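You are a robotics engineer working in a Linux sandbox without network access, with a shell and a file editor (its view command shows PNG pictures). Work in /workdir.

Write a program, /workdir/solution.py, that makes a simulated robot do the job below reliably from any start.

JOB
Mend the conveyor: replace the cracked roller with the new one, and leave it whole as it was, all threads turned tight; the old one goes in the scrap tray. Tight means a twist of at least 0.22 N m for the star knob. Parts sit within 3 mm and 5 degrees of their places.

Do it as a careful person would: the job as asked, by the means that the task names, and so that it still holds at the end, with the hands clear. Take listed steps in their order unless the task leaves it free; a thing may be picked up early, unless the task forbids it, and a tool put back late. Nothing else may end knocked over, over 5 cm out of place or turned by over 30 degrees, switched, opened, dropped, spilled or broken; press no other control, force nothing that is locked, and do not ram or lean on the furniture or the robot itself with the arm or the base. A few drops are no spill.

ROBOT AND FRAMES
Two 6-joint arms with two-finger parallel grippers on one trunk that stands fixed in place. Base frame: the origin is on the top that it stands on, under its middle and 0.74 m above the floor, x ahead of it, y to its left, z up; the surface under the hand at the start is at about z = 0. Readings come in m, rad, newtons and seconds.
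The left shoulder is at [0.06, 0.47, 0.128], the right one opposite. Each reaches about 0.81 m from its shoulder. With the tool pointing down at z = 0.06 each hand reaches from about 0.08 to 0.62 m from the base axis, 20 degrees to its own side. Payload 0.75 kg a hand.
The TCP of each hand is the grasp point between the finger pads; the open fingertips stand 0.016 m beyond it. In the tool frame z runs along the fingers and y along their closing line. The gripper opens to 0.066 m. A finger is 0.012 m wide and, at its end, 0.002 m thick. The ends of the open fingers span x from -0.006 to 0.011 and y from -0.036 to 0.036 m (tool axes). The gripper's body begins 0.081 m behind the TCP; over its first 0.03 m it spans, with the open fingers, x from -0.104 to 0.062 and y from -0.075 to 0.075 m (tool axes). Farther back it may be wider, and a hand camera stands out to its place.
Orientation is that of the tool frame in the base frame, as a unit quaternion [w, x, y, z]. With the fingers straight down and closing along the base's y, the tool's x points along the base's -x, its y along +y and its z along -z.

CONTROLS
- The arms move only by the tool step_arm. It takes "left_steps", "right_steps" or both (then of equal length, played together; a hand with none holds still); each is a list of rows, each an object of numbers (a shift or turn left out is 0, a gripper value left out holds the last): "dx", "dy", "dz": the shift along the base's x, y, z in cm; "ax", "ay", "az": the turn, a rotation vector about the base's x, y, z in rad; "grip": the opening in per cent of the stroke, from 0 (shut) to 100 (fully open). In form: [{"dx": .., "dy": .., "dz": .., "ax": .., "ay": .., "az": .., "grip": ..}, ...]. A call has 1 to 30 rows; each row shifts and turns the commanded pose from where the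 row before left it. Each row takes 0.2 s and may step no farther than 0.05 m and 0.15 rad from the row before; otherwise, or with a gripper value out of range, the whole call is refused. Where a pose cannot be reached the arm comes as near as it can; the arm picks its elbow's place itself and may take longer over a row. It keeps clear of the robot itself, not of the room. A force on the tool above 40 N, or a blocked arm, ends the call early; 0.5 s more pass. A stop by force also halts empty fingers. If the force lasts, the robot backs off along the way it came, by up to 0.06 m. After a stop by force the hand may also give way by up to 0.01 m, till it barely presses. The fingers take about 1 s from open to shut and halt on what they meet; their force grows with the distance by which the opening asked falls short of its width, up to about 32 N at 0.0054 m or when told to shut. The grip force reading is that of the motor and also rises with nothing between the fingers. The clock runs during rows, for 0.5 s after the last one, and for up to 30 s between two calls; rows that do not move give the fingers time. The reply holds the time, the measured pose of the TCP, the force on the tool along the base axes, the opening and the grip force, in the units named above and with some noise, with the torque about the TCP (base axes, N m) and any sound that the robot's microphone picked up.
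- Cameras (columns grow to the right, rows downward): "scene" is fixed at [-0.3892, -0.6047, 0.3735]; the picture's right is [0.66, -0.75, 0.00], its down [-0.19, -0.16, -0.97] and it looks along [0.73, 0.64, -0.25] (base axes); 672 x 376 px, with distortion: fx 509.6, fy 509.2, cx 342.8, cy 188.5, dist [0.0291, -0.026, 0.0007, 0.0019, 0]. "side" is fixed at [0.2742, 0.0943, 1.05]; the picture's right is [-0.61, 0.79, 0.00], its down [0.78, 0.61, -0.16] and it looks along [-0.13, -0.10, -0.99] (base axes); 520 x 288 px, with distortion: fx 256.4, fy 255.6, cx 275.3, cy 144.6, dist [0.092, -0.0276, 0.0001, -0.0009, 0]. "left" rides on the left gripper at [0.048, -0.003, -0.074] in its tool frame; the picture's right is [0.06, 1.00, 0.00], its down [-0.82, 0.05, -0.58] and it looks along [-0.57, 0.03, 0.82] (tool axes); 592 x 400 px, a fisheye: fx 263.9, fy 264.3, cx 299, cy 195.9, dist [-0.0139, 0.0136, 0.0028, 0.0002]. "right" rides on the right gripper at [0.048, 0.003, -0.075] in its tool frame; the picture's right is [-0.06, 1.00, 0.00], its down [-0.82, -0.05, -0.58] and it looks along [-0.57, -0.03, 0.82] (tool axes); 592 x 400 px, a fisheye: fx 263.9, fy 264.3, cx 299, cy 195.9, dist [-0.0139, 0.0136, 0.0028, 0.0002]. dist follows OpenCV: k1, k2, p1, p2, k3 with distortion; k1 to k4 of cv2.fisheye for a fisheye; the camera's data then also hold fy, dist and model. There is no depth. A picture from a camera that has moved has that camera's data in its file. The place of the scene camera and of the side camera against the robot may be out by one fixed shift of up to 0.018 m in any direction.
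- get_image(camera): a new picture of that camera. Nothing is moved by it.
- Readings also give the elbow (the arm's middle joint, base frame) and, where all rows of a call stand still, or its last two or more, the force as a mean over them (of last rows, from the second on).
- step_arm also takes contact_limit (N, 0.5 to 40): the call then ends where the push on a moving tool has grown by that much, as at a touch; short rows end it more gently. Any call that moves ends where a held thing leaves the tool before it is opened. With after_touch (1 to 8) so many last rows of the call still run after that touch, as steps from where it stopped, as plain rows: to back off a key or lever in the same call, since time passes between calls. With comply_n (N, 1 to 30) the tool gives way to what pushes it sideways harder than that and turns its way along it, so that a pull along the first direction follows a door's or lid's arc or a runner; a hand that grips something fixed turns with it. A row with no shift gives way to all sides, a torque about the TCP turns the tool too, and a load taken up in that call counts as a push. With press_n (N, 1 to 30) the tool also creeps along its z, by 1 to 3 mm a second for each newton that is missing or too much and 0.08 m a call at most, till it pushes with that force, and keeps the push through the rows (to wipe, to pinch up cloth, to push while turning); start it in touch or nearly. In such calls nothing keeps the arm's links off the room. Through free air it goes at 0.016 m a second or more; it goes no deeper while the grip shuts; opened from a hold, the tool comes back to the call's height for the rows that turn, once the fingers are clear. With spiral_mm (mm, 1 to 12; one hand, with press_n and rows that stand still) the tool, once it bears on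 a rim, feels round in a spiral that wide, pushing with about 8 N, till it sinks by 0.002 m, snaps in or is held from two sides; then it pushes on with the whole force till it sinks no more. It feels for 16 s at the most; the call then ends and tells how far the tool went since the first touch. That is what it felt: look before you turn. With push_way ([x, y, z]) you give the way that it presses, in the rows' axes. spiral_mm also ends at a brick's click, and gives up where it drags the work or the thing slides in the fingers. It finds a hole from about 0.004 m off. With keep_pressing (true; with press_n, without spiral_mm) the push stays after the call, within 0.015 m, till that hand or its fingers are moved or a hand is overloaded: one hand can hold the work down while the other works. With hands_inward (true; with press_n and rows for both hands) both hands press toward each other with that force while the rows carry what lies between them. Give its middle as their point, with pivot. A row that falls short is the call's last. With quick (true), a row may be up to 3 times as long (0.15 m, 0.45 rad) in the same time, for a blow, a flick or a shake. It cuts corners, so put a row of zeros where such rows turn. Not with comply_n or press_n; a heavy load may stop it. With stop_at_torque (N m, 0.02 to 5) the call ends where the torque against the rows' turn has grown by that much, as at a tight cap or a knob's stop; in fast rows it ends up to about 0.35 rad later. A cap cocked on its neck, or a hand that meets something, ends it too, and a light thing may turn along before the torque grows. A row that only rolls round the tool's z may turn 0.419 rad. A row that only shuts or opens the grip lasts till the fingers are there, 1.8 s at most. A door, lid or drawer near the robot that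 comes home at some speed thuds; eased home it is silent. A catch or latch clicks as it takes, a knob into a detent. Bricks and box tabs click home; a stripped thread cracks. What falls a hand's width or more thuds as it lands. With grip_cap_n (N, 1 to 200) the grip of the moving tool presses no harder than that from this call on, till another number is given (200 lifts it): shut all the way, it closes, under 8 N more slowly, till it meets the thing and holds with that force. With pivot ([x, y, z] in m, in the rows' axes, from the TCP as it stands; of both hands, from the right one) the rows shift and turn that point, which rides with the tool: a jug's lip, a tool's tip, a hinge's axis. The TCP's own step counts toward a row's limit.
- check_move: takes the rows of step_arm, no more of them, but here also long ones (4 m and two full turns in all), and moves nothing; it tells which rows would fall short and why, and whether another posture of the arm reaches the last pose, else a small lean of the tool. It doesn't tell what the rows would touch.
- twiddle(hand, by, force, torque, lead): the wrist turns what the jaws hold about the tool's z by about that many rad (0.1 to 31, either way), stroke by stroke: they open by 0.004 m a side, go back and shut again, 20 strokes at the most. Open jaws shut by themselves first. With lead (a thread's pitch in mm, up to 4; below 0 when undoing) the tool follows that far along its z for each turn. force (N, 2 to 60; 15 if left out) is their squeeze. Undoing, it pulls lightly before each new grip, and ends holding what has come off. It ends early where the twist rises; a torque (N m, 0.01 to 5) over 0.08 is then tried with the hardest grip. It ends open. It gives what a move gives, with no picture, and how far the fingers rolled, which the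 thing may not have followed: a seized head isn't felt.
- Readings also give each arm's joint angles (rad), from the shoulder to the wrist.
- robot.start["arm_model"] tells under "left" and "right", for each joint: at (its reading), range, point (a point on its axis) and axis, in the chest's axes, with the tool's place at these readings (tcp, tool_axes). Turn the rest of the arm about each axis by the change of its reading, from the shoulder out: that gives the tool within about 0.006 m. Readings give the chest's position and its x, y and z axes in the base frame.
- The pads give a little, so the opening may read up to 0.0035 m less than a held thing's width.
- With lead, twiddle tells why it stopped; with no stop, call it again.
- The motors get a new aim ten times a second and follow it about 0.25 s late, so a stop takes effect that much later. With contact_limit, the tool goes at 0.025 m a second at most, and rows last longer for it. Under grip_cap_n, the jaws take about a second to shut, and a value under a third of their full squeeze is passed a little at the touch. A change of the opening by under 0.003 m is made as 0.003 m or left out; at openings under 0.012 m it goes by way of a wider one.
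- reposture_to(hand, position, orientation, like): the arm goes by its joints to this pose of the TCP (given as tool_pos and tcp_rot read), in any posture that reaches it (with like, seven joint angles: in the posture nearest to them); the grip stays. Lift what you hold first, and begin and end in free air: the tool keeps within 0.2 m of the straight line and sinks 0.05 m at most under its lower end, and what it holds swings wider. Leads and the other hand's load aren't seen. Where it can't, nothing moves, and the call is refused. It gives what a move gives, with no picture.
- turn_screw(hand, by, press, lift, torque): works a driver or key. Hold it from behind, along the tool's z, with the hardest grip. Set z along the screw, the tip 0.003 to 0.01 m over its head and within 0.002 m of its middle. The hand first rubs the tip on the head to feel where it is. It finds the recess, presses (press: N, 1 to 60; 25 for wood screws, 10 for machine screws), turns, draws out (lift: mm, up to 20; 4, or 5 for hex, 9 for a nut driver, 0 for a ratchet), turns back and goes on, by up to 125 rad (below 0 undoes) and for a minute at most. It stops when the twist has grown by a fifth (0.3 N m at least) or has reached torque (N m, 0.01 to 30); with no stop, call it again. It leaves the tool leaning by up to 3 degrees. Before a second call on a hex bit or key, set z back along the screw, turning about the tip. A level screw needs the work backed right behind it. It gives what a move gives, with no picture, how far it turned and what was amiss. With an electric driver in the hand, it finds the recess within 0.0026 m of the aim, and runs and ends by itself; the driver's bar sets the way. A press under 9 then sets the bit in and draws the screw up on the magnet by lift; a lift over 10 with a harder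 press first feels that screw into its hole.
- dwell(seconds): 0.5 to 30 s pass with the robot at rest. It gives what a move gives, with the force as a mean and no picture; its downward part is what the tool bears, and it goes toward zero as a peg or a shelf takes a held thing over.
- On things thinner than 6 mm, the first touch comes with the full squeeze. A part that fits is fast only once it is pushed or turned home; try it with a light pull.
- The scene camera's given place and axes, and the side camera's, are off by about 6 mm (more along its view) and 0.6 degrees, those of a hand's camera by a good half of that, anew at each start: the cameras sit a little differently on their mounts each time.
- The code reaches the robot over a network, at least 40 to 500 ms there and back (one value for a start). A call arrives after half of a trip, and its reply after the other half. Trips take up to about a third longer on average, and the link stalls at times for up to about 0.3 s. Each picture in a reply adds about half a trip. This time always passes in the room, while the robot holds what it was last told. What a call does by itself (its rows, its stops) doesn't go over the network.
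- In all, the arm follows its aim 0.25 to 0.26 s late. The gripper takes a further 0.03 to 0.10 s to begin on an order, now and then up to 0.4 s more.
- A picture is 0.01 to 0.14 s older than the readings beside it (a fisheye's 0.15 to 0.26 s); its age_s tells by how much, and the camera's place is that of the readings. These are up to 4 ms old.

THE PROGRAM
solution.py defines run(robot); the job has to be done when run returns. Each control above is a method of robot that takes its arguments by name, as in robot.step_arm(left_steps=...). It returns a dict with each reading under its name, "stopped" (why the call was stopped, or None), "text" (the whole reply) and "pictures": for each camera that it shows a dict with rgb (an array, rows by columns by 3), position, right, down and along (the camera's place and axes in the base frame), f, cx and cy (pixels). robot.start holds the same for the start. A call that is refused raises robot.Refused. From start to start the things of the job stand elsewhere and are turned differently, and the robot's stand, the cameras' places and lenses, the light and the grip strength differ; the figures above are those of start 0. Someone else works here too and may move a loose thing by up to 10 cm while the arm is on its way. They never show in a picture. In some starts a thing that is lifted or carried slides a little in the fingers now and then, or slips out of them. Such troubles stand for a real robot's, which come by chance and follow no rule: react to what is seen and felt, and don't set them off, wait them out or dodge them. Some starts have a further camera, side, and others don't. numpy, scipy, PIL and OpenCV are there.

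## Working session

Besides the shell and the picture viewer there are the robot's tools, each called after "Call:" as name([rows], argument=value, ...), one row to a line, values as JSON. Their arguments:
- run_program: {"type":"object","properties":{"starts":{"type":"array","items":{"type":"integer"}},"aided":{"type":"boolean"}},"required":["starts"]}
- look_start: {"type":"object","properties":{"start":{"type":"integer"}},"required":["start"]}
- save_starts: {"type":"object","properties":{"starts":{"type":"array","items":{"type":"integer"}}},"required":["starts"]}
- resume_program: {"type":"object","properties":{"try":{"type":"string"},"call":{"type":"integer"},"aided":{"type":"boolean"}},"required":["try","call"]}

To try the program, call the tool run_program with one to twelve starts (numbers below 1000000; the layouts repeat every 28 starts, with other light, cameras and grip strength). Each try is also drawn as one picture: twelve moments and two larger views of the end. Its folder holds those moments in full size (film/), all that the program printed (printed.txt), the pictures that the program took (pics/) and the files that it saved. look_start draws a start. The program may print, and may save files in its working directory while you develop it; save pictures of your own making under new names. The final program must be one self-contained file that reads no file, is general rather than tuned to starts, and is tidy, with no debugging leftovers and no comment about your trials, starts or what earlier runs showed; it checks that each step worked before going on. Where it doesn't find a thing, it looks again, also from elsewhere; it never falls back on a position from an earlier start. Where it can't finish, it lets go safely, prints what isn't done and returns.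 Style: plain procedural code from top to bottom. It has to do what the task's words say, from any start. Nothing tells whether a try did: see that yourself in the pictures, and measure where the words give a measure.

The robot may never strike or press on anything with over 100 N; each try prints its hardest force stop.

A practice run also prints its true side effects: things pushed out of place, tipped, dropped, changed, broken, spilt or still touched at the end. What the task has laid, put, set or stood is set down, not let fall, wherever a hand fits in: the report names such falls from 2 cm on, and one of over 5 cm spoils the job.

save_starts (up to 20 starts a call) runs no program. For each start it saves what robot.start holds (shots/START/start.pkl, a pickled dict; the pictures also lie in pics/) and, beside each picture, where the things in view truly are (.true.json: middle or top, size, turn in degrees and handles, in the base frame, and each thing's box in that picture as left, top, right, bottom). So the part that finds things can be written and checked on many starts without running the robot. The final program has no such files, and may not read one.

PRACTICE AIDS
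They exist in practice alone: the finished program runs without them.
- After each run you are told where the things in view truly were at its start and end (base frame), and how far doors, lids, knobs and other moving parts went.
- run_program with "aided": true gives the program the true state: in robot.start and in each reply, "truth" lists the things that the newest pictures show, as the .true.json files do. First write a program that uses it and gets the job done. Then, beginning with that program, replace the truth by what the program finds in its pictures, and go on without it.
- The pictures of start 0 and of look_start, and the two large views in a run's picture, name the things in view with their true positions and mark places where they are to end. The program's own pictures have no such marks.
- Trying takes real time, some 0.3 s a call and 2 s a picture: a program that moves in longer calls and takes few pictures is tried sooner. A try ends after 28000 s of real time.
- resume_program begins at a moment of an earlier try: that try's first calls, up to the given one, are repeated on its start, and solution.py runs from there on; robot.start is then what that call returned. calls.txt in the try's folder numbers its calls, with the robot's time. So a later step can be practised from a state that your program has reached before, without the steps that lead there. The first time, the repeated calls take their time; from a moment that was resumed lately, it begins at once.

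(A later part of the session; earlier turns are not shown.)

```bash
cd /workdir; cat final.sh; cat build.sh; wc -l src/p*.py; cat src/p4.py
```

```text
#!/bin/bash
# writes the single final file
cd /workdir/src
cat p1.py p2.py p3.py p4.py | grep -v "# DEV$" | python3 -c "
import sys,re
s=sys.stdin.read()
s=re.sub(r'\n+(# -{60,} )',r'\n\n\n\1',s)
sys.stdout.write(s)" > ../${1:-solution.py}
cd ..; python3 -m py_compile ${1:-solution.py}; awk 'length>120' ${1:-solution.py}; grep -n "note(\|mm(\|deg(\|open(" ${1:-solution.py}; python3 -m pyflakes ${1:-solution.py} 2>&1 | head; wc -l ${1:-solution.py}
#!/bin/bash
# build.sh last.py [try call]
cd /workdir/src
cat p1.py p2.py p3.py $1 devlib.py > ../solution.py
if [ -n "$2" ]; then sed -i "s/^RESUME=None/RESUME=('$2',$3)/" ../solution.py; fi
python3 -m py_compile ../solution.py
  223 src/p1.py
  239 src/p2.py
  205 src/p3.py
 1196 src/p4.py
 1863 total

# ---------------------------------------------------------------- what is known of the things

TILTS = [(frame(R=turn([a, 0, 0]) @ turn([0, 0, flip])), .2 * abs(a))
         for a in np.radians([0, 7, -7, 14, -14, 21, -21, 28, -28]) for flip in (0, np.pi)]
KNOB_GRIP = KNOB_HEIGHT + .004
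HOME = .003
SAME = np.eye(4)
ENDWISE = (SAME, level([0, -.026, 0], np.pi))
FALLEN, SLANTED, UPTURNED = tipped(1.43), tipped(2.36), tipped(np.pi)

# Of each kind of thing:
#   solids, colour   its model
#   rest, face       the heights of its origin and of its face when it lies on the table
#   yaws             the headings to try when searching
#   starts           the poses near a guess from which a fit is begun, each with a doubt
#   depth, tilt      how far a guess may be off in height and in tilt
#   turns, holds     the turns that leave it the same and the ways to hold it, each with a cost
#   gaps, opening    the least and the greatest gap of the jaws that hold it, and their opening to take it
#   shifts           how far it may move in them, along and about its axes
#   rim, clear       the heights over its seat at which it bears on the rim and at which it is clear
# The forms of a dropped knob or guide give only what differs from the upright one.
KINDS = {
    'knob': dict(
        solids=KNOB, colour=DARK, rest=0., face=.036, yaws=[0.],
        starts=[(level([0, 0, 0], a), 0) for a in np.radians([0, 36, 18, 54])], depth=.008, tilt=.03,
        turns=[(level([0, 0, 0], a), 0) for a in np.arange(5) * 2 * np.pi / 5],
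        holds=[(down([0, 0, KNOB_GRIP], -1.03), 0)], gaps=(.0245, .0365), opening=.046,
        shifts=[.002, .002, .002, .025, .025, .3], rim=.006, clear=.019),
    # Taken by its head with the hand leaning well over that, it can be stood up; else by its hub or by its ends.
    'fallen knob': dict(
        solids=moved(FALLEN, KNOB), face=.015, yaws=np.radians(range(0, 360, 20)),
        starts=[(SAME, 0), (level([0, 0, 0], np.pi), 0)], turns=[(SAME, 0)], gaps=(.016, .048), opening=.056,
        shifts=[.003, .002, .003, .05, .15, .1],
        holds=[(frame([x, 0, z], turn([0, b, 0])) @ down([0, 0, .008], a), .03 * (b < .4))
               for x, z, leans in ((.01, .0165, (.65, .5, .2, -.2, -.5)), (-.015, .0135, (.2, -.2, -.5)))
               for b in leans for a in (0, np.pi)]
        + [(frame([-.0047, 0, .013], turn([b, 0, 0])) @ down([0, 0, .008], a), .03)
           for b in (0, .35, -.35) for a in (-np.pi / 2, np.pi / 2)]),
    'upturned knob': dict(
        solids=moved(UPTURNED, KNOB), face=.02, gaps=(.016, .025), opening=.036,
        holds=[(frame([0, 0, .032], turn([0, .55, 0])) @ down([0, 0, .008], a), 0) for a in (0, np.pi)]),
    # Its head is sunk between two rollers.
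    'slanted knob': dict(
        solids=moved(SLANTED, KNOB), face=.025, yaws=np.radians(range(0, 360, 30)), tilt=.2,
        starts=[(SAME, 0), (level([0, 0, 0], np.pi), 0)], turns=[(SAME, 0)], gaps=(.016, .025), opening=.036,
        holds=[(frame([-.012, 0, .0335], turn([0, b, 0])) @ down([0, 0, z], a), z)
               for z in (.008, .012) for b in (0, -.3, .3) for a in (0, np.pi)]),
    # Its hub hangs between two rollers, or it stands so near something that the hand has to lean.
    'cramped knob': dict(
        tilt=.2, opening=.04,
        holds=[(frame([0, 0, .036], turn([0, 0, a]) @ turn([b, c, 0])) @ down([0, 0, .012]), .02 * length([b, c]))
               for a in np.arange(4) * np.pi / 10 for b, c in ((0, 0), (.25, 0), (-.25, 0), (0, .45), (0, -.45))]),
    'guide': dict(
        solids=GUIDE, colour=BLUE, rest=0., face=.008, yaws=np.radians(range(0, 180, 5)),
        starts=[(frame([x, 0, 0]) @ S, .12 * (x != 0)) for x in (0, -.02, .02, -.04, .04, -.06, .06) for S in ENDWISE],
        depth=.0003, tilt=.03, turns=[(SAME, 0)],
        holds=[(down([0, 0, .029], a) @ frame([-.012, 0, 0]), 0) for a in (0, np.pi)], gaps=(.0015, .006),
        opening=.022, shifts=[.004, .0003, .003, .003, .04, .01], rim=.016, clear=.021),
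    'fallen guide': dict(
        solids=moved(TOPPLED, GUIDE), holds=[(down([0, -.024, .034], a), 0) for a in (0, np.pi)]),
    # It is taken aslant, with one fingertip on the table beside an edge and the other on the far slope.
    'tented guide': dict(
        solids=moved(TENTED, GUIDE), face=.012, gaps=(.02, .0345), opening=.046,
        shifts=[.004, .003, .003, .15, .04, .01],
        holds=[(frame([x, -.013 + s * .027, 0], turn([-s * .5, 0, 0])) @ down([0, -s * .023, .016], a), .2 * abs(x))
               for x in (0, -.03, .03) for s in (-1, 1) for a in (0, np.pi)]),
    # One end of it lies on something. It is taken across its whole width, as it may also have rolled.
    'leaning guide': dict(
        face=.03, depth=.01, tilt=.15, gaps=(.0015, .045), opening=.054,
        starts=[(frame([0, 0, .125 * abs(b)], turn([0, b, 0])) @ S, .1) for b in (-.3, .3, -.15, .15) for S in ENDWISE],
        holds=[(down([x, -.013, .017 + dz], a), .2 * abs(x) + 4 * dz)
               for x in np.linspace(-.05, .05, 11) for dz in (0, .004, .008, .012) for a in (0, np.pi)]),
    'roller': dict(
        solids=ROLLER, colour=WARM, rest=ROLLER_RADIUS, face=.02, yaws=np.radians(range(0, 180, 10)),
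        starts=[(SAME, 0)], depth=.008, tilt=.03, turns=TILTS,
        holds=[(down([x, 0, .008]), 4 * abs(x)) for x in (0, -.015, .015)], gaps=(.025, .037), opening=.041,
        shifts=[.005, .0015, .003, 1e-4, .06, .03], rim=.008, clear=.024),
    'tray': dict(
        solids=TRAY, colour=RED, rest=0., face=.02, yaws=np.radians(range(0, 180, 10)),
        starts=[(SAME, 0)], depth=.008, tilt=.03),
    'cradle': dict(
        solids=CRADLE, colour=BROWN, rest=0., face=.008, yaws=np.radians(range(0, 180, 15)),
        starts=[(SAME, 0)], tilt=.03),
}
# The kinds that a dropped part of each colour may be found as, with the height of what it then lies on.
FORMS = {DARK: [(kind, floor) for kind in ('knob', 'fallen knob', 'upturned knob') for floor in (0, FLANGE_TOP)]
         + [('cramped knob', .023), ('slanted knob', .036)],
         BLUE: [(kind, 0) for kind in ('guide', 'fallen guide', 'tented guide', 'leaning guide')]}
KNOB_LAYS = [(level([0, 0, 0], a) @ tipped(b) @ level([0, 0, 0], spin), .1 * b)
             for a in np.arange(8) * np.pi / 4 for b in (0, 1.43, 2.04) for spin in (0, np.pi)]
# What changes once it is in the fingers, so that it is laid down the right way up. A fallen guide is let go leaning
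# beyond its balance. A leaning guide may be anywhere between the jaws.
RIGHTING = {
    'fallen knob': dict(turns=[(S @ inv(FALLEN), cost) for S, cost in KNOB_LAYS]),
    'upturned knob': dict(turns=[(S @ inv(UPTURNED), cost) for S, cost in KNOB_LAYS]),
    'slanted knob': dict(turns=[(S @ inv(SLANTED), cost) for S, cost in KNOB_LAYS]),
    'cramped knob': dict(turns=KNOB_LAYS),
    'fallen guide': dict(opening=.013, turns=[(S @ turned([.82, 0, 0], np.array([0, -.026, 0])), 0) for S in ENDWISE]),
    'tented guide': dict(opening=.04, turns=[(S @ turned([s * 1.45, 0, 0], np.array([0, -.013 - s * .017, 0])), 0)
                                             for S in ENDWISE for s in (-1, 1)]),
    'leaning guide': dict(solids=[box([-.13, y, 0], [.13, y + .021, .03]) for y in (-.044, -.023, -.002)]),
}

ROBOT = [rod([0, 0, 0], [0, 0, .095], .042), rod([0, 0, .09], [-.15, 0, .56], .02),
         box([-.26, -.08, .52], [-.06, .08, .7])] \
    + [rod([.06, y, 0], [.06, y, .15], .105) for y in (-.47, .47)] \
    + [box([-.15, y - .06, 0], [0, y + .06, .06]) for y in (-.47, .47)]
TABLE = [box([-2, -2, -1], [2, 2, 0])]
# In the conveyor's frame: its bulk, the reach of the bench, and the space to keep out of: behind the conveyor, where
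# the leaflet leans, and beyond the bench's ends.
BED = [box([-.085, -.125, -.1], [.085, .125, WALL_TOP])]
BENCH = np.array([.4, .6])
SHUNNED = moved(frame([.13, 0, 0], turn([0, .46, 0])), [box([0, -.38, -.1], [.4, .3, .36])]) \
    + [box([-1, s * .66, 0], [1, s, 1]) for s in (-1, 1)]
FLOOR = np.dstack([GRID, 0 * GRID[..., 0]])


def add_thing(name, kind, seat=None, **changes):
    """state is 'seated' (in the conveyor), 'held', 'loose' or 'lost'; pose is where it was last seen."""
    thing = SimpleNamespace(**{'sought': KINDS[kind]['colour'], **KINDS[kind], **changes},
                            name=name, kind=kind, usual=kind, seat=seat, pose=seat, place=None, missed=[],
                            state='lost' if seat is None else 'seated')
    job.things.append(thing)
    return thing


def held_thing():
    return next((t for t in job.things if t.state == 'held'), None)


def solids_of(state, but=None):
    return [s for t in job.things if t.state == state and t is not but for s in moved(t.pose, t.solids)]


def obstacles(but=None):
    return ROBOT + moved(job.conveyor, FRAME) + solids_of('seated', but) + solids_of('loose', but)


def hand_points(gap):
    """Points on the outside of the hand, in the tool frame."""
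    depths = np.linspace(-.017, .072, 13)
    marks = [-.017, .005, .028, .05, .072]
    fingers = [[np.interp(d, marks, xs), side * (gap / 2 + np.interp(d, marks, [.002, .012, .021, .025, .025])), -d]
               for d in depths for side in (-1, 1)
               for xs in ([-.004, -.01, -.018, -.028, -.02], [.01, .016, .024, .032, .025])]
    blocks = [([-.022, 0, .025], np.linspace(-.078, .078, 9), [-.072, -.1]),
              ([.044, .066], [-.018, 0, .018], [-.065, -.09]), ([-.035, .035], [-.035, .035], [-.15, -.2]),
              ([-.106, -.08, -.055], [-.028, 0, .028], [-.1, -.125, -.15])]
    return np.vstack([fingers] + [np.stack(np.meshgrid(*b), -1).reshape(-1, 3) for b in blocks])


def closing_points(thing):
    """Points on the hand that takes a thing. The fingertips close a long way on a guide, so all that way counts."""
    gaps = np.arange(thing.gaps[0], thing.opening, .006) if thing.colour == BLUE else []
    return np.vstack([hand_points(thing.opening)] + [hand_points(gap)[:8] for gap in gaps])


def surface_points(thing):
    return outline(moved(frame([0, 0, -1]), thing.solids), .015)[0] + [0, 0, 1]


def footprint(thing):
    """Points on a thing and on the ends of the fingers that take it."""
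    fingers = put(thing.holds[0][0], hand_points(thing.opening))
    return np.vstack([surface_points(thing), fingers[fingers[:, 2] < .042]])


# ---------------------------------------------------------------- planning the hands' ways

def backed(T, distance):
    return T @ frame([0, 0, -distance])


def strain(arm, T):
    """The cost of a pose near the end of the arm's reach or of its roll, with the elbow far back, or leaning far."""
    out = (put(T, [0, 0, -WRIST_BACK]) - arm.shoulder)[:2]
    twist = (heading(as_read(arm, T)) - np.arctan2(out[1], out[0])) % (2 * np.pi) - np.pi
    return 12 * max(0, stretch(arm, raised(T, .03)) - .58) + max(0, abs(twist) - 2.7) + .3 * max(0, .27 - length(out)) \
        + 2 * max(0, T[2, 2] + .58)


def room_for(poses, P, solids):
    """How clear of the solids these points of the tool are at each pose."""
    poses = np.array(poses)
    return clearance(np.einsum('nij,pj->npi', poses[:, :3, :3], P) + poses[:, None, :3, 3], solids).min(1)


def costs_of(arm, options, P, thing):
    """The whole cost of each (tool pose, cost): less where the points P are clear, and the pose is easy to get to."""
    poses = [T for T, _ in options]
    room = np.min([room_for([backed(T, d) for T in poses], P, obstacles(thing)) for d in (0, .045)]
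                  + [4 * room_for(poses, P, TABLE)], 0)
    job.room = room  # DEV
    return np.interp(room, [-.1, 0, .005, .02], [4, .05, .01, 0]) \
        - 3 * np.minimum(room_for(poses, P, moved(job.conveyor, SHUNNED)), 0) \
        + [cost + strain(arm, T) + .004 * length(apart(pose(arm), T)[3:]) for T, cost in options]


def choose(arm, options, P, thing):
    costs = costs_of(arm, options, P, thing); i = costs.argmin()  # DEV
    note('choose', i, 'of', len(options), 'cost', round(costs[i], 3), 'room', mm(job.room[i]), 'stretch', mm(stretch(arm, options[i][0])), 'lean', deg(options[i][0][:2, 2]))  # DEV
    return costs_of(arm, options, P, thing).argmin()


def plan_way(arm, T):
    """A way up, across and down to a pose, as low and straight as keeps the hand and its load clear of everything."""
    thing, here, shares = held_thing(), pose(arm), np.linspace(0, 1, 12)
    P = np.vstack([hand_points(arm.gap)] + ([put(thing.in_hand, surface_points(thing))] if thing else []))
    things, shunned = TABLE, []
    if job.conveyor is not None:
        things, shunned = TABLE + obstacles()[len(ROBOT):], moved(job.conveyor, SHUNNED)
    (ax, ay), (bx, by) = here[:2, 3], T[:2, 3]
    corners = [(max(ax, bx, .2), ay), (max(ax, bx, .2), by), (ax, by), (bx, ay), (.14, .22 * arm.side),
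               (0, .22 * arm.side), (.27, .36 * arm.side)]
    best = np.inf, None
    for via in [[]] + [[frame([x, y, 0], F[:3, :3])] for x, y in corners for F in (here, T)]:
        marks = [here] + via + [T]
        detour = length(np.diff([F[:2, 3] for F in marks], axis=0)).sum() - length(T[:2, 3] - here[:2, 3])
        extra = .005 * detour + sum(.001 + .1 * strain(arm, raised(F, .12)) for F in via)
        if extra > best[0]:
            continue
        joints = [arm.q] + [joints_for(arm, raised(F, max(0, .12 - F[2, 3]))) for F in marks[1:]]
        turns = [corrected(arm, forward(arm, a + s * (b - a))[0])[:3, :3]
                 for a, b in zip(joints, joints[1:]) for s in shares]
        for height in np.arange(.09, .25, .015):
            cost = extra + .01 * (height - .09)
            if cost > best[0]:
                break
            way = [raised(F, max(0, height - F[2, 3])) for F in marks]
            line = [A[:3, 3] + s * (B[:3, 3] - A[:3, 3]) for A, B in zip(way, way[1:]) for s in shares]
            poses = [frame(p, R) for p, R in zip(line, turns)]
            climbs = [between(A, B, s) for A, B in ((here, way[0]), (T, way[-1])) for s in (.3, .6)]
            cost += max(0, .016 - room_for(poses, P, things).min()) \
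                + max(0, .016 - room_for(poses + climbs, P, ROBOT).min()) \
                + .25 * max(0, -room_for(poses, P, shunned).min())
            best = min(best, (cost, way), key=lambda plan: plan[0])
    note('travel', arm.name, 'cost', mm(best[0]), [mm(F[:3, 3]) for F in best[1]])  # DEV
< truncated lines 260-885 >
...et[2, 3]], heading(at))
    let_go(arm, thing, 'lost' if thing.kind in RIGHTING else 'loose', at)
    return True


def choose_place(arm, thing, reserved):
    """Finds a bare place on the table for a part, easy to reach and with room round it; tells whether there is one."""
    solids = obstacles(thing) + moved(job.conveyor, SHUNNED) + [s for t in reserved for s in moved(t.place, t.solids)]
    local, reach = put(inv(job.conveyor), FLOOR)[..., :2], length(GRID - arm.shoulder[:2])
    free = job.bare & (abs(local) < BENCH - [.03, .05]).all(-1) & (abs(local) > [.085, .125]).any(-1)
    for height in (.003, ROLLER_RADIUS):
        free &= clearance(FLOOR + [0, 0, height], solids) > .001
    free = cv2.distanceTransform(free.astype(np.uint8), cv2.DIST_L2, 5) * CELL
    cells = np.argwhere((free > .01) & (reach > .2) & (reach < .55))
    at = FLOOR[tuple(cells.T)]
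    above = np.min([clearance(at + [0, 0, z], solids) - r for z, r in ((.12, .04), (.17, .09), (.27, .09))], 0)
    cost = .02 * length(at - thing.seat[:3, 3]) + .2 * np.maximum(abs(reach[tuple(cells.T)] - .38) - .12, 0) \
        + .15 * np.maximum(.18 - clearance(at + [0, 0, .2], ROBOT[:2]), 0)
    places, held = [], thing.state == 'held'
    for yaw in np.radians([0, 30, -30, 60, -60, 90, -90]) if thing.colour == BLUE else (0,):
        start = level([0, 0, thing.rest], heading(thing.seat) + yaw)
        offsets = np.unique(np.round(put(start, footprint(thing))[:, :2] / CELL).astype(int), axis=0)
        index = np.clip(cells[:, None] + offsets, 0, np.array(free.shape) - 1)
        room = np.minimum(free[index[..., 0], index[..., 1]].min(1), above)
        merit = np.minimum(room, .028) - cost - .002 * abs(yaw) - (room < .008)
        # For a thing that is in the hand, several places are weighed by how the hand would get there.
        for _ in range(8 if held else 1):
            if merit.max(initial=-1) > -1:
                place = frame(at[merit.argmax()]) @ start
                places.append((merit.max() - (lay_costs(arm, thing, place).min() if held else 0), place))
                merit[length(at - at[merit.argmax()]) < .05] = -1
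    thing.place = max(places, key=lambda found: found[0], default=(0, None))[1]
    if thing.place is not None: note('place', thing.name, mm(thing.place[:2, 3]), deg(heading(thing.place)), 'merit', mm(max(p[0] for p in places)), len(places))  # DEV
    return thing.place is not None


def reserve_place(arm, thing):
    reserved = [t for t in job.things if t.place is not None and t.state == 'seated' and t is not thing]
    if not (choose_place(arm, thing, reserved) or choose_place(arm, thing, [])):
        raise Trouble(f'there is no room to lay the {thing.name}')


def place_is_bare(arm, thing):
    """Looks past the held thing whether anything has come to its place."""
    pic = picture(arm)
    measure_held(arm, pic, thing)
    taken = cv2.erode(coloured_cells(pic, in_the_way(pic))[0].astype(np.uint8), np.ones((5, 5))) > 0
    job.bare &= ~taken
    known = room_for([thing.place], surface_points(thing), solids_of('loose'))[0]
    return known > .005 and (clearance(FLOOR[taken] + [0, 0, .01], moved(thing.place, thing.solids)) > .02).all()


def lay_aside(arm, thing):
    """Lays the held thing at its place on the table, or at another if that will not do."""
    for _ in range(4):
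        if thing.place is None:
            reserve_place(arm, thing)
        target = aim_load(arm, thing, thing.place)
        if travel(arm, raised(target, .055) @ inv(thing.in_hand)) and place_is_bare(arm, thing) \
                and set_down(arm, thing, target):
            return
        note('PLACE TAKEN')  # DEV
        job.bare &= length(GRID - thing.place[:2, 3]) > .02
        thing.place = None
    raise Trouble(f'no bare place is found for the {thing.name}')


def bring_home(arm, thing, target):
    """Lowers the held thing onto or into its seat; where it stays too high, feels round for the hole or notch."""
    travel(arm, raised(target, thing.clear + .02) @ inv(thing.in_hand))
    measure_held(arm, located_picture(arm), thing)
    for _ in range(4):
        settle(arm, raised(target, thing.clear + .004) @ inv(thing.in_hand), .002, 3)
        measure_held(arm, located_picture(arm), thing)
        T = target @ inv(thing.in_hand)
        settle(arm, raised(T, thing.clear), .0007, free=.006)
        left = lower(arm, T, .003)
        note('home', thing.name, mm(left), mm(apart(target, pose(arm) @ thing.in_hand)[:3]))  # DEV
        if HOME < left < thing.rim + HOME:
            play(arm, [row(np.zeros(6))] * 3, press_n=5, spiral_mm=3)
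            check_hold(arm)
            T[:2, 3] = pose(arm)[:2, 3]
            left = lower(arm, T, .003)
            note('home FELT', thing.name, mm(left), mm(apart(target, pose(arm) @ thing.in_hand)[:3]))  # DEV
        if left < HOME:
            return
        lift(arm, thing.clear + .004 - left)
    raise Trouble(f'the {thing.name} does not go into its seat')


def sits_home(arm, thing):
    """Looks whether a part that was let go sits in its seat."""
    jaws(arm, OPEN)
    T, quality = measure(located_picture(arm, thing), thing, thing.seat, .003, .005)
    off = apart(thing.seat, T)
    note('check', thing.name, round(quality, 2), mm(off[:3]), deg(off[3:]))  # DEV
    return quality > .5 and length(off[:2]) < .003 and abs(off[2]) < .0035 \
        and (thing.kind == 'knob' or length(off[4:]) < .04)


# ---------------------------------------------------------------- the knobs

HALF_STROKE, THREAD_LENGTH = 2.8, .0062


def along_guide(arm, p):
    """Of the two tool poses here whose camera looks along the guide, the one wound back farther."""
    poses = [down(p, heading(job.conveyor) + a) for a in (-np.pi / 2, np.pi / 2)]
    rolls = [joints_for(arm, T)[5] * arm.roll_sense for T in poses]
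    return poses[np.argmin([r if abs(r) < ROLL_RANGE - .2 else 9 for r in rolls])]


def reach_knob(arm, knob):
    use(arm)
    jaws(arm, OPEN)
    travel(arm, along_guide(arm, put(knob.seat, [0, 0, KNOB_HEIGHT + .05])))


def regrip(arm, knob, angle):
    """Opens, rolls the wrist to this angle, centres the fingers on the knob's head and grips it."""
    if play(arm, relax_rows(arm) + [grip_row(knob.opening)] + relax_rows(arm, .003) + roll_rows(arm, angle)):
        raise Trouble(f'the fingers catch beside the {knob.name}')
    close_round(arm, knob, down(put(knob.pose, [0, 0, KNOB_GRIP]), heading(pose(arm)) + np.pi))


def turn_knob(arm, knob, to, step=.41, **options):
    """Rolls the wrist to this angle with the knob, and keeps count of its height on the thread."""
    before = roll(arm)
    stopped = play(arm, roll_rows(arm, to, step), **options)
    knob.rise = min(knob.rise - (roll(arm) - before) * THREAD_PITCH / (2 * np.pi), THREAD_LENGTH)
    knob.pose = raised(knob.seat, max(knob.rise, 0))
    note('turned', round(roll(arm) - before, 2), 'rise', mm(knob.rise), mm(put(inv(knob.seat), pose(arm)[:3, 3])), 'gap', mm(arm.gap), 'twist', round(arm.twist, 2), 'lag', mm((arm.aim - arm.q)[5] * arm.roll_sense), arm.force)  # DEV
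    return stopped


def comes_off(arm, knob):
    """Pulls lightly at the gripped knob, and lifts it off if it is free."""
    start = pose(arm)
    for pull in (.005, .011):
        move(arm, raised(start, pull), free=0)
        note('pull', mm(pull), mm(pose(arm)[2, 3] - start[2, 3]), arm.force)  # DEV
        if pose(arm)[2, 3] < start[2, 3] + pull / 2 or not holds(arm, knob):
            return False
    knob.state, knob.in_hand = 'held', inv(start) @ down(put(knob.pose, [0, 0, KNOB_GRIP]), heading(start) + np.pi) \
        @ inv(knob.holds[0][0])
    lift(arm, knob.clear - .008)
    return True


def unscrew(arm, knob):
    reach_knob(arm, knob)
    located_picture(arm)
    for _ in range(14):
        regrip(arm, knob, HALF_STROKE)
        turn_knob(arm, knob, -HALF_STROKE)
        if knob.rise > THREAD_LENGTH - .001 and comes_off(arm, knob):
            return
    raise Trouble(f'the {knob.name} does not come off')


def start_thread(arm, knob):
    """Sets the held knob on its stud and turns it until a light pull shows that the thread has taken."""
    start = raised(knob.seat, THREAD_LENGTH)
    for _ in range(4):
        T = along_guide(arm, put(start, [0, 0, KNOB_GRIP]))
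        bring_home(arm, knob, level(start[:3, 3], heading(T @ knob.in_hand)))
        knob.state, knob.rise = 'seated', THREAD_LENGTH
        turn_knob(arm, knob, HALF_STROKE, .2, stop_at_torque=.2)
        if not comes_off(arm, knob):
            return
    raise Trouble(f'the thread of the {knob.name} does not take')


def tighten(arm, knob):
    """Turns on in small steps. Tells whether the knob bore the full twist twice running."""
    firm = 0
    for n in range(20):
        turn_knob(arm, knob, arm.aim[5] * arm.roll_sense + (.015 if firm else .05))
        firm = firm + 1 if arm.twist > KNOB_TWIST else 0
        if firm == 2 or (n > 5 and arm.twist < .1):
            break
    return firm == 2


def screw_down(arm, knob):
    """Runs the knob down its thread, slowly near the end, and tightens it."""
    for _ in range(14):
        regrip(arm, knob, -HALF_STROKE)
        if turn_knob(arm, knob, HALF_STROKE, .41 if knob.rise > .002 else .15, stop_at_torque=.15):
            if roll(arm) > HALF_STROKE - .6:
                regrip(arm, knob, 0.)
            if tighten(arm, knob):
                play(arm, relax_rows(arm) + [grip_row(knob.opening)])
                return lift(arm, .045)
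    raise Trouble(f'the {knob.name} does not get tight')


# ---------------------------------------------------------------- the steps of the job

def take_off(thing):
    arm = job.fitter
    if thing.state == 'lost':
        search(arm, thing)
    if thing.pose[2, 3] > .008:
        (unscrew if thing.kind == 'knob' and thing.state == 'seated' else grasp)(arm, thing)
        lay_aside(arm, thing)


def lies_in_tray(arm, roller):
    inside = abs(put(inv(job.tray.pose), FLOOR)[..., :2]) < [.085, .045]
    area = table_view(picture(arm), .03)[0][inside.all(-1), roller.sought].sum() * CELL ** 2
    note('in tray', round(area * 1e4, 1))  # DEV
    return area > .0005


def scrap(roller):
    arm, tray = nearer_arm(job.tray.pose), job.tray
    grasp(arm, roller)
    for _ in range(5):
        # The tray is first seen from aside, where the roller does not hide it.
        away = unit(job.conveyor[:2, 3] - tray.pose[:2, 3])
        views = [(down(np.r_[tray.pose[:2, 3] + .15 * away, .19], np.arctan2(away[1], away[0]) + a), 0)
                 for a in (-1.5, 1.5)]
        travel(arm, views[choose(arm, views, hand_points(arm.gap), roller)][0])
        if not look_at(arm, tray):
            continue
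        inside = raised(tray.pose, TRAY_FLOOR + ROLLER_RADIUS)
        travel(arm, raised(aim_load(arm, roller, inside), .065) @ inv(roller.in_hand))
        measure_held(arm, picture(arm), roller)
        if look_at(arm, tray) and set_down(
                arm, roller, aim_load(arm, roller, raised(tray.pose, TRAY_FLOOR + ROLLER_RADIUS))):
            if lies_in_tray(arm, roller):
                return
            roller.state = 'lost'
            break
    raise Trouble(f'the {roller.name} is not in the {tray.name}')


def put_in(thing):
    arm = job.fitter if thing.colour == BLUE else nearer_arm(thing.pose, thing.seat)
    grasp(arm, thing)
    bring_home(arm, thing, aim_load(arm, thing, thing.seat))
    let_go(arm, thing, 'seated', thing.seat)
    if not sits_home(arm, thing):
        thing.state = 'lost'
        raise Trouble(f'the {thing.name} does not sit right')


def put_on(knob):
    arm = job.fitter
    if knob.state == 'seated':
        reach_knob(arm, knob)
        located_picture(arm, knob)
    else:
        grasp(arm, knob)
        start_thread(arm, knob)
    screw_down(arm, knob)
    reach_knob(arm, knob)
    if not sits_home(arm, knob) and knob.rise > .0015:
        take_off(knob)
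        raise Trouble(f'the {knob.name} was tight before it was down')


def free_hand(arm):
    """Lays aside what the hand holds or, failing that, sets it down right here; then opens and draws back."""
    thing = held_thing()
    if thing:
        try:
            lift(arm, .03)
            return lay_aside(arm, thing)
        except Trouble:
            if thing.state == 'held':
                lower(arm, raised(pose(arm), thing.rest - (pose(arm) @ thing.in_hand)[2, 3]), .01)
                thing.state, thing.pose = 'lost', pose(arm) @ thing.in_hand
    play(arm, relax_rows(arm) + [grip_row(min(OPEN, arm.gap + .012))])
    move(arm, backed(pose(arm), .05), .012, free=.006)


def persist(step, thing):
    """Does a step, and begins it anew after a trouble."""
    for attempt in range(8):
        try:
            note('=====', step.__name__, thing.name)  # DEV
            if attempt:
                free_hand(job.active)
            return step(thing)
        except Trouble as trouble:
            note('TROUBLE', trouble)  # DEV
            if attempt == 7:
                raise


def plan_job():
    """Finds all the things and gives the steps of the job."""
    old, pics = survey()
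    knobs, guides = [[t for t in job.things if t.kind == kind] for kind in ('knob', 'guide')]
    old.name, old.sought = 'cracked roller', BROWN
    # It only goes in the tray, so it may also be held aslant.
    old.holds = [(frame([x, 0, 0], turn([0, b, 0])) @ down([0, 0, .008]), 2 * abs(x) + .1 * abs(b))
                 for x in (0, -.02, .02) for b in np.radians([0, 12, -12, 24, -24, 34, -34])]
    new, job.tray = add_thing('new roller', 'roller', sought=YELLOW), add_thing('scrap tray', 'tray')
    new.seat = old.seat
    spot(pics, add_thing('cradle', 'cradle'), 0)
    for thing in (new, job.tray):
        if not spot(pics, thing):
            search(job.active, thing)
    job.fitter = nearer_arm(*[knob.seat for knob in knobs])
    # The far guide comes off last, so it gets the nearer place and neither is carried over the other.
    for thing in guides[::-1] + knobs:
        reserve_place(job.fitter, thing)
    return [(take_off, thing) for thing in knobs + guides] + [(scrap, old), (put_in, new)] \
        + [(put_in, guide) for guide in guides[::-1]] + [(put_on, knob) for knob in knobs[::-1]]


def run(robot):
    set_up(robot)
    job.conveyor, job.things, job.active = None, [], job.arms['right']
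    steps = None
    try:
        steps = plan_job()
        while steps:
            persist(*steps[0])
            steps.pop(0)
        print('The conveyor is mended.')
    except (Trouble, robot.Refused) as trouble:
        print(f'Given up: {trouble}. Not done:',
              ', '.join(f'{step.__name__} {thing.name}'.replace('_', ' ') for step, thing in steps or []) or 'all')
    try:
        if steps:
            free_hand(job.active)
        park(job.active)
    except (Trouble, robot.Refused) as trouble:
        print(f'The hand could not be cleared: {trouble}.')
```

```bash
cd /workdir; sed -n 258,580p src/p4.py
```

```text
def use(arm):
    """Only one hand is over the work at a time."""
    if job.active is not arm:
        park(job.active)
        job.active = arm


def nearer_arm(*poses):
    return min(job.arms.values(), key=lambda arm: max(length(T[:2, 3] - arm.shoulder[:2]) for T in poses))


# ---------------------------------------------------------------- looking

NARROW, WIDE = (12, 6, 3, 2), (30, 15, 7, 3, 2)
FAIR, SEEN, PLAIN = .45, .55, .92
VIEWPOINTS = ((.17, .2), (.24, .08), (.12, .27))


def in_the_way(pic, but=None):
    """Everything known that may hide something in this picture."""
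    load = held_thing()
    return obstacles(but) + (moved(pic['frame'] @ inv(job.active.mount) @ load.in_hand, load.solids) if load else [])


def fit_in_room(pic, T, solids, others, spread, **options):
    """fit, with poses in the base frame."""
    C = inv(pic['frame'])
    T, count, share = fit(pic, C @ T, solids, moved(C, others), np.array(spread), **options)
    return pic['frame'] @ T, count, share


def take_error(arm, pic, seen_at):
    """Corrects the arm's readings so that the conveyor in this picture is where it belongs."""
    pic['frame'] = job.conveyor @ inv(seen_at) @ pic['frame']
    true = pic['frame'] @ inv(arm.mount)
    arm.shift, arm.tilt = true[:3, 3] - pic['read'][:3, 3], turn_of(true[:3, :3] @ pic['read'][:3, :3].T)
    pic['frame'] = corrected(arm, pic['read']) @ arm.mount


def see_conveyor(arm, pic, but, least):
    """The pose at which the conveyor, but for one part, appears; None if fewer outline points than least are met."""
    solids = FRAME + moved(inv(job.conveyor), solids_of('seated', but))
    others = [s for t in job.things if t.state == 'held' for s in moved(pose(arm) @ t.in_hand, t.solids)]
    others += solids_of('loose') + (moved(but.pose, but.solids) if but and but.state == 'seated' else [])
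    if any(t.colour == BLUE and t.state == 'lost' for t in job.things):
        # A stray guide may cover the rollers' ends, so all that is near anything blue is left out.
        blue = cv2.dilate(np.uint8(colours(pic, pic['image'])[..., BLUE] > .5), np.ones((25, 25)))
        pic = dict(pic, sight=pic['sight'] * (1 - blue))
    for spread, reaches in (([.004] * 3 + [.015] * 3, NARROW), ([.01] * 3 + [.04] * 3, WIDE)):
        T, count, share = fit_in_room(pic, job.conveyor, solids, others, spread, reaches=reaches,
                                      pivot=inv(arm.mount)[:3, 3], shades=[BLUE, WARM])
        job.seen = count, round(share, 2)  # DEV
        if count >= least and share > .6:
            return T
        if least == 30: note('locate FAILED', count, round(share, 2))  # DEV
    return None


def locate_hand(arm, pic, but=None, least=30):
    """Corrects the arm's readings by the conveyor. Tells whether enough of it was seen."""
    T = see_conveyor(arm, pic, but, least)
    if T is not None:
        take_error(arm, pic, T)
        note('locate', arm.name, *job.seen, mm(arm.shift), deg(arm.tilt), 'at', mm(put(inv(job.conveyor), pose(arm)[:3, 3])), 'roll', round(roll(arm), 1))  # DEV
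    return T is not None


def aligned(arm, pic):
    """The picture, placed by the conveyor if that is in view."""
    T = see_conveyor(arm, pic, None, 100)
    return pic if T is None else dict(pic, frame=job.conveyor @ inv(T) @ pic['frame'])


def located_picture(arm, but=None):
    """A picture in which the conveyor shows where the hand is; taken from higher up if need be."""
    for height in (0, .025, .025):
        if height:
            lift(arm, height)
        pic = picture(arm)
        if locate_hand(arm, pic, but):
            return pic
    raise Trouble('the conveyor is not seen where it should be')


def measure(pic, thing, T, shift, depth, thorough=False):
    """Fits a thing that lies near this pose. Gives its pose and how well it is seen, from 0 to 1."""
    middle = np.mean([F[:3, 3] for _, F, _, _ in thing.solids[:2]], 0)
    spread = [shift, shift, depth, thing.tilt, thing.tilt, .3 if thing.colour == DARK else .1]
    tries = [(pic, T @ S, doubt, reaches) for reaches in (NARROW, WIDE) for S, doubt in thing.starts]
    if thorough and thing.colour == DARK:
        # A highlight or a shadow can hold a knob's fit off to one side, so it is also begun from all round.
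        lit = unshaded(pic)
        tries += [(lit, frame(turn([0, 0, a])[0] * .008) @ T @ S, 0, NARROW)
                  for a in np.arange(6) * np.pi / 3 for S, _ in thing.starts[:2]]
    best = T, 0
    for shown, start, doubt, reaches in tries:
        found, count, share = fit_in_room(shown, start, thing.solids, in_the_way(pic, thing), spread,
                                          pivot=put(inv(pic['frame']) @ start, middle), reaches=reaches)
        # From above a guide looks much the same either way round, so the way it last lay is preferred.
        doubt += .15 * (thing.colour == BLUE and found[:3, 0] @ thing.pose[:3, 0] < 0)
        best = max(best, (found, share * ramp(count, 8, 24) - doubt), key=lambda pair: pair[1])
        if best[1] > .85:
            break
    return best


def levelled(thing, T):
    """The level pose that leaves the thing's face where it is at this pose."""
    face = np.array([0, 0, thing.face - thing.rest])
    return level(put(T, face) - face, heading(T))


def resting(thing, T, floor):
    """The pose of a thing that rests at this height and is seen at this pose."""
    if thing.kind == 'leaning guide':
        pitched = frame(R=turn([0, -np.arcsin(T[2, 0]), 0]))
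        return level(put(T, GUIDE_MIDDLE), heading(T)) @ pitched @ frame(-GUIDE_MIDDLE)
    T = levelled(thing, T)
    return T if floor else raised(T, thing.rest - T[2, 3])


def guesses_for(pics, thing, floor):
    """The scores, pictures and poses of the best matches for a thing on the table or, with a floor, on the conveyor.

    Matches near its last place count for more.
    """
    local = abs(put(inv(job.conveyor), FLOOR)[..., :2])
    possible = (local < [.1, .14]).all(-1) if floor else \
        (local < BENCH + .02).all(-1) & (clearance(FLOOR + [0, 0, .01], moved(job.conveyor, FRAME)) > .005)
    distance = 0 * possible if thing.pose is None else length(GRID - thing.pose[:2, 3])
    cost, guesses = np.where(possible & (distance < .4), np.minimum(distance, .25), 9), []
    if thing.colour == DARK:
        # The gaps between the rollers are as dark as a knob, and too narrow for one to fall through.
        cost += (.35 if floor else 9) * (local < [UPRIGHT_X, .125]).all(-1)
        cost += 9 * (clearance(FLOOR, [s for s in solids_of('loose') if s[3] == DARK]) < .015)
    for pic in pics:
        hidden_by = [s for s in in_the_way(pic) if not floor or s[3] == thing.colour]
        view = table_view(pic, floor + thing.face, hidden_by)[0]
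        scores, yaws = match(view, thing.solids, {thing.colour: thing.sought}, thing.yaws)
        for _ in range(4):
            cell = np.unravel_index((scores - cost).argmax(), scores.shape)
            if scores[cell] > .2 and cost[cell] < 9:
                T = level(np.r_[GRID[cell], floor + thing.rest], yaws[cell])
                guesses.append((scores[cell] - cost[cell], pic, T))
            scores[length(GRID - GRID[cell]) < .04] = 0
    return sorted(guesses, key=lambda guess: -guess[0])


def sighting(thing, floor, score, pic, guess):
    """The merit and the pose of a thing that is guessed to rest at this height. The merit is 1 + score / 2 at most."""
    T, quality = measure(pic, thing, guess, .008, .012, thorough=score > .4)
    P = put(T, surface_points(thing))
    afloat, sunk = abs(P[:, 2].min() - floor), -clearance(P, moved(job.conveyor, BED)).min()
    merit = quality + score / 2 - 6 * min(afloat, .04) - .3 * ramp(sunk, .005, .012) * (thing.colour == BLUE)
    note('spot', thing.name, thing.kind, floor, round(score, 2), round(quality, 2), 'merit', round(merit, 2), mm(T[:3, 3]), deg(heading(T)))  # DEV
    # The parts are also printed on the leaflet, so in its place only a very good match counts.
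    printed = merit < 1.05 and clearance(T[:3, 3], moved(job.conveyor, SHUNNED)) < -.025
    return merit * (quality > SEEN and not printed), resting(thing, T, floor)


def blue_rays(pic, T):
    """The rays that pass near a guide at this pose and meet no other guide.

    Gives their origin, their ways, how far they go until they meet something known, and how blue they look.
    """
    uv = np.mgrid[:pic['rgb'].shape[1]:3, :pic['rgb'].shape[0]:3].reshape(2, -1).T
    ways, eye = rays(pic, uv) @ pic['frame'][:3, :3].T, frame(-pic['frame'][:3, 3])
    near = in_sight(pic, uv) & (cast(moved(eye @ T, [box([-.22, -.05, -.04], [.22, .05, .04])]), ways)[1] != NONE)
    depth, met = cast(moved(eye, in_the_way(pic)), ways)
    keep = near & (met != BLUE)
    return eye, ways[keep], depth[keep], ramp(colours(pic, sample(pic['image'], uv))[keep, BLUE], .3, .7)


def fit_silhouette(pics, guess):
    """The merit and the pose of a guide's middle at which it best covers the blue and both its halves are borne."""
    views, solids = [blue_rays(pic, guess) for pic in pics], moved(frame(-GUIDE_MIDDLE), GUIDE[:2])
    blue = np.concatenate([view[3] for view in views])
    ground = [s for s in TABLE + obstacles()[len(ROBOT):] if clearance(put(guess, GUIDE_EDGES), [s]).min() < .07]

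    def merit(T):
        covered = np.concatenate([cast(moved(eye @ T, solids), ways)[0] < far + .004 for eye, ways, far, _ in views])
        gaps = clearance(put(T, GUIDE_EDGES), ground).reshape(2, -1).min(1)
        return blue[covered].sum() / (np.maximum(blue, covered).sum() + 50) - 2 * abs(gaps).sum()

    def climb(best, T, step):
        axes = turn([0, 0, heading(T)])
        for d in np.kron(np.diag([2, .5, 1.5, 25, 10, 5]), [[step], [-step]]):
            for _ in range(4):
                F = frame(T[:3, 3] + axes @ d[:3], turn(axes @ d[3:]) @ T[:3, :3])
                tried = merit(F)
                if tried <= best:
                    break
                best, T = tried, F
        return best, T

    starts = [guess @ frame(R=turn([0, pitch, 0]) @ turn([0, 0, end]) @ turn([spin, 0, 0]))
              for pitch in (0, .3, -.3) for end in (0, np.pi) for spin in (0, -np.pi / 2, TENT_ROLL)]
    fits = [(merit(T), T) for T in starts]
    for step, kept in ((.016, 18), (.008, 12), (.004, 8), (.002, 4), (.001, 2)):
        fits = sorted([climb(*found, step) for found in fits[:kept]], key=lambda found: -found[0])
    return fits[0]


def as_kind(thing, kind, **changes):
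    """A copy of a thing in one of its forms."""
    form = {**KINDS[thing.usual], **KINDS[kind]} if thing.colour in FORMS else {}
    return SimpleNamespace(**{**vars(thing), **form, 'kind': kind, **changes})


def lies_raised(pics, guide):
    """Tells whether these pictures from several sides show a lost guide lying on something."""
    fits = [fit_silhouette(pics, T @ frame(GUIDE_MIDDLE))
            for floor in (0, FLANGE_TOP) for _, _, T in guesses_for(pics, as_kind(guide, 'guide'), floor)[:2]]
    merit, T = max(fits, key=lambda found: found[0], default=(0, None))
    if fits: note('silhouette', len(pics), round(merit, 2), mm(put(inv(job.conveyor), T[:3, 3])), 'tilt', deg(np.arccos(T[2, 2])), 'pitch', deg(np.arcsin(T[2, 0])))  # DEV
    if merit < .6 or T[2, 3] + .125 * abs(T[2, 0]) < .036:
        return False
    vars(guide).update(vars(as_kind(guide, 'leaning guide')), state='loose')
    guide.pose = resting(guide, T @ frame(-GUIDE_MIDDLE), 0)
    return True


def spot(pics, thing, least=PLAIN):
    """Searches these pictures for a thing in each of its forms. Tells whether a match of this merit was found."""
    thing.state = 'lost'
    forms = [(as_kind(thing, kind), floor) for kind, floor in FORMS.get(thing.colour, [(thing.usual, 0)])]
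    guesses = [(form, floor, *guess) for form, floor in forms for guess in guesses_for(pics, form, floor)[:8]]
    best = least, None, None
    for form, floor, score, pic, guess in sorted(guesses, key=lambda each: -each[2]):
        if 1 + score / 2 > best[0]:
            best = max(best, (*sighting(form, floor, score, pic, guess), form), key=lambda found: found[0])
    if best[1] is not None:
        vars(thing).update(vars(best[2]), state='loose', pose=best[1])
    return best[1] is not None


def fell_into_seat(pic, thing):
    """Tells whether a part that was lost over its seat is seen there."""
    near, plain = (.12, .8) if thing.colour == BLUE else (.03, SEEN)
    if thing.seat is None or length(thing.pose[:2, 3] - thing.seat[:2, 3]) > near:
        return False
    seated = as_kind(thing, thing.usual, pose=raised(thing.seat, .004))
    T, quality = measure(pic, seated, seated.pose, .004, .008)
    note('in seat?', thing.name, round(quality, 2), mm(apart(thing.seat, T)[:3]), deg(apart(thing.seat, T)[3:]))  # DEV
    if quality > plain:
        vars(thing).update(vars(seated), state='seated', pose=T)
    return thing.state == 'seated'


def look_round(arm, x, y):
    """Three pictures from high above that cover the table on the arm's side and in the middle."""
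    use(arm)
    if not held_thing():
        jaws(arm, OPEN)
    pics = []
    for pitch in (.3, -.15, -.6):
        T = frame(R=turn([0, -pitch, 0])) @ down([0, 0, 0])
        T = frame(np.array([x, y * arm.side, .38]) - put(T, arm.mount[:3, 3])) @ T
        if pics:
            move(arm, T)
        else:
            travel(arm, T)
        pics.append(picture(arm) if job.conveyor is None else aligned(arm, picture(arm)))
    return pics


def search(arm, thing):
    """Looks for a thing all round where it was, then over the whole table; at first only a plain match will do."""
    located = []
    for (x, y), least, first in zip(VIEWPOINTS, (PLAIN, .75, 0), (0, .7, -.7)):
        pics = []
        for yaw in (first, first + 2.1, first - 2.1) if thing.pose is not None else ():
            use(arm)
            if not held_thing():
                jaws(arm, OPEN)
            views = [(down(np.r_[thing.pose[:2, 3] + [dx, dy], .17], yaw), length([dx, dy]))
                     for dx in (-.05, 0, .05) for dy in (-.05, 0, .05)]
            travel(arm, views[choose(arm, views, hand_points(arm.gap), None)][0])
            pics.append(picture(arm))
            if locate_hand(arm, pics[-1], least=70):
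                located.append(pics[-1])
                if fell_into_seat(pics[-1], thing):
                    return
            if thing.colour != BLUE and spot(pics[-1:], thing, least):
                return
        # One picture does not tell how high a guide lies; those that the conveyor has not placed tell it roughly.
        several = located[-3:] if len(located) > 1 else pics if thing.missed else []
        if thing.colour == BLUE and (lies_raised(several, thing) or spot(pics, thing, least)):
            return
        for each in [arm] + [other for other in job.arms.values() if other is not arm and not held_thing()]:
            if spot(look_round(each, x, y), thing, least):
                return
    raise Trouble(f'the {thing.name} is not found')


def look_at(arm, thing):
    """Measures a loose thing anew and tells whether it lies where it was thought to; if not, finds it again."""
    pic, before = picture(arm), thing.pose
    located = locate_hand(arm, pic, least=100)
    T, quality = measure(pic, thing, before, .006, thing.depth, thorough=True)
    note('look', thing.name, round(quality, 2), mm(apart(before, T)[:3]), deg(apart(before, T)[3:]), located)  # DEV
    if quality < SEEN:
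        if spot([pic], thing):
            return False
        # Gloss may hide part of a knob's outline, so a fair match will do where there is no better one.
        if thing.colour != DARK or quality < FAIR:
            search(arm, thing)
            return False
        thing.state = 'loose'
    if thing.kind == 'guide':
        T = pic['frame'] @ slid_to_hole(pic, inv(pic['frame']) @ T)
        note('  hole', pic['hole'])  # DEV
    T = thing.pose = levelled(thing, T)
    if not located:
        # Without the conveyor in sight, the thing's known height tells that of the hand.
        arm.shift = arm.shift + [0, 0, before[2, 3] - T[2, 3]]
        thing.pose[2, 3] = before[2, 3]
    return length(T[:2, 3] - before[:2, 3]) < .015


def view_conveyor(arm):
```

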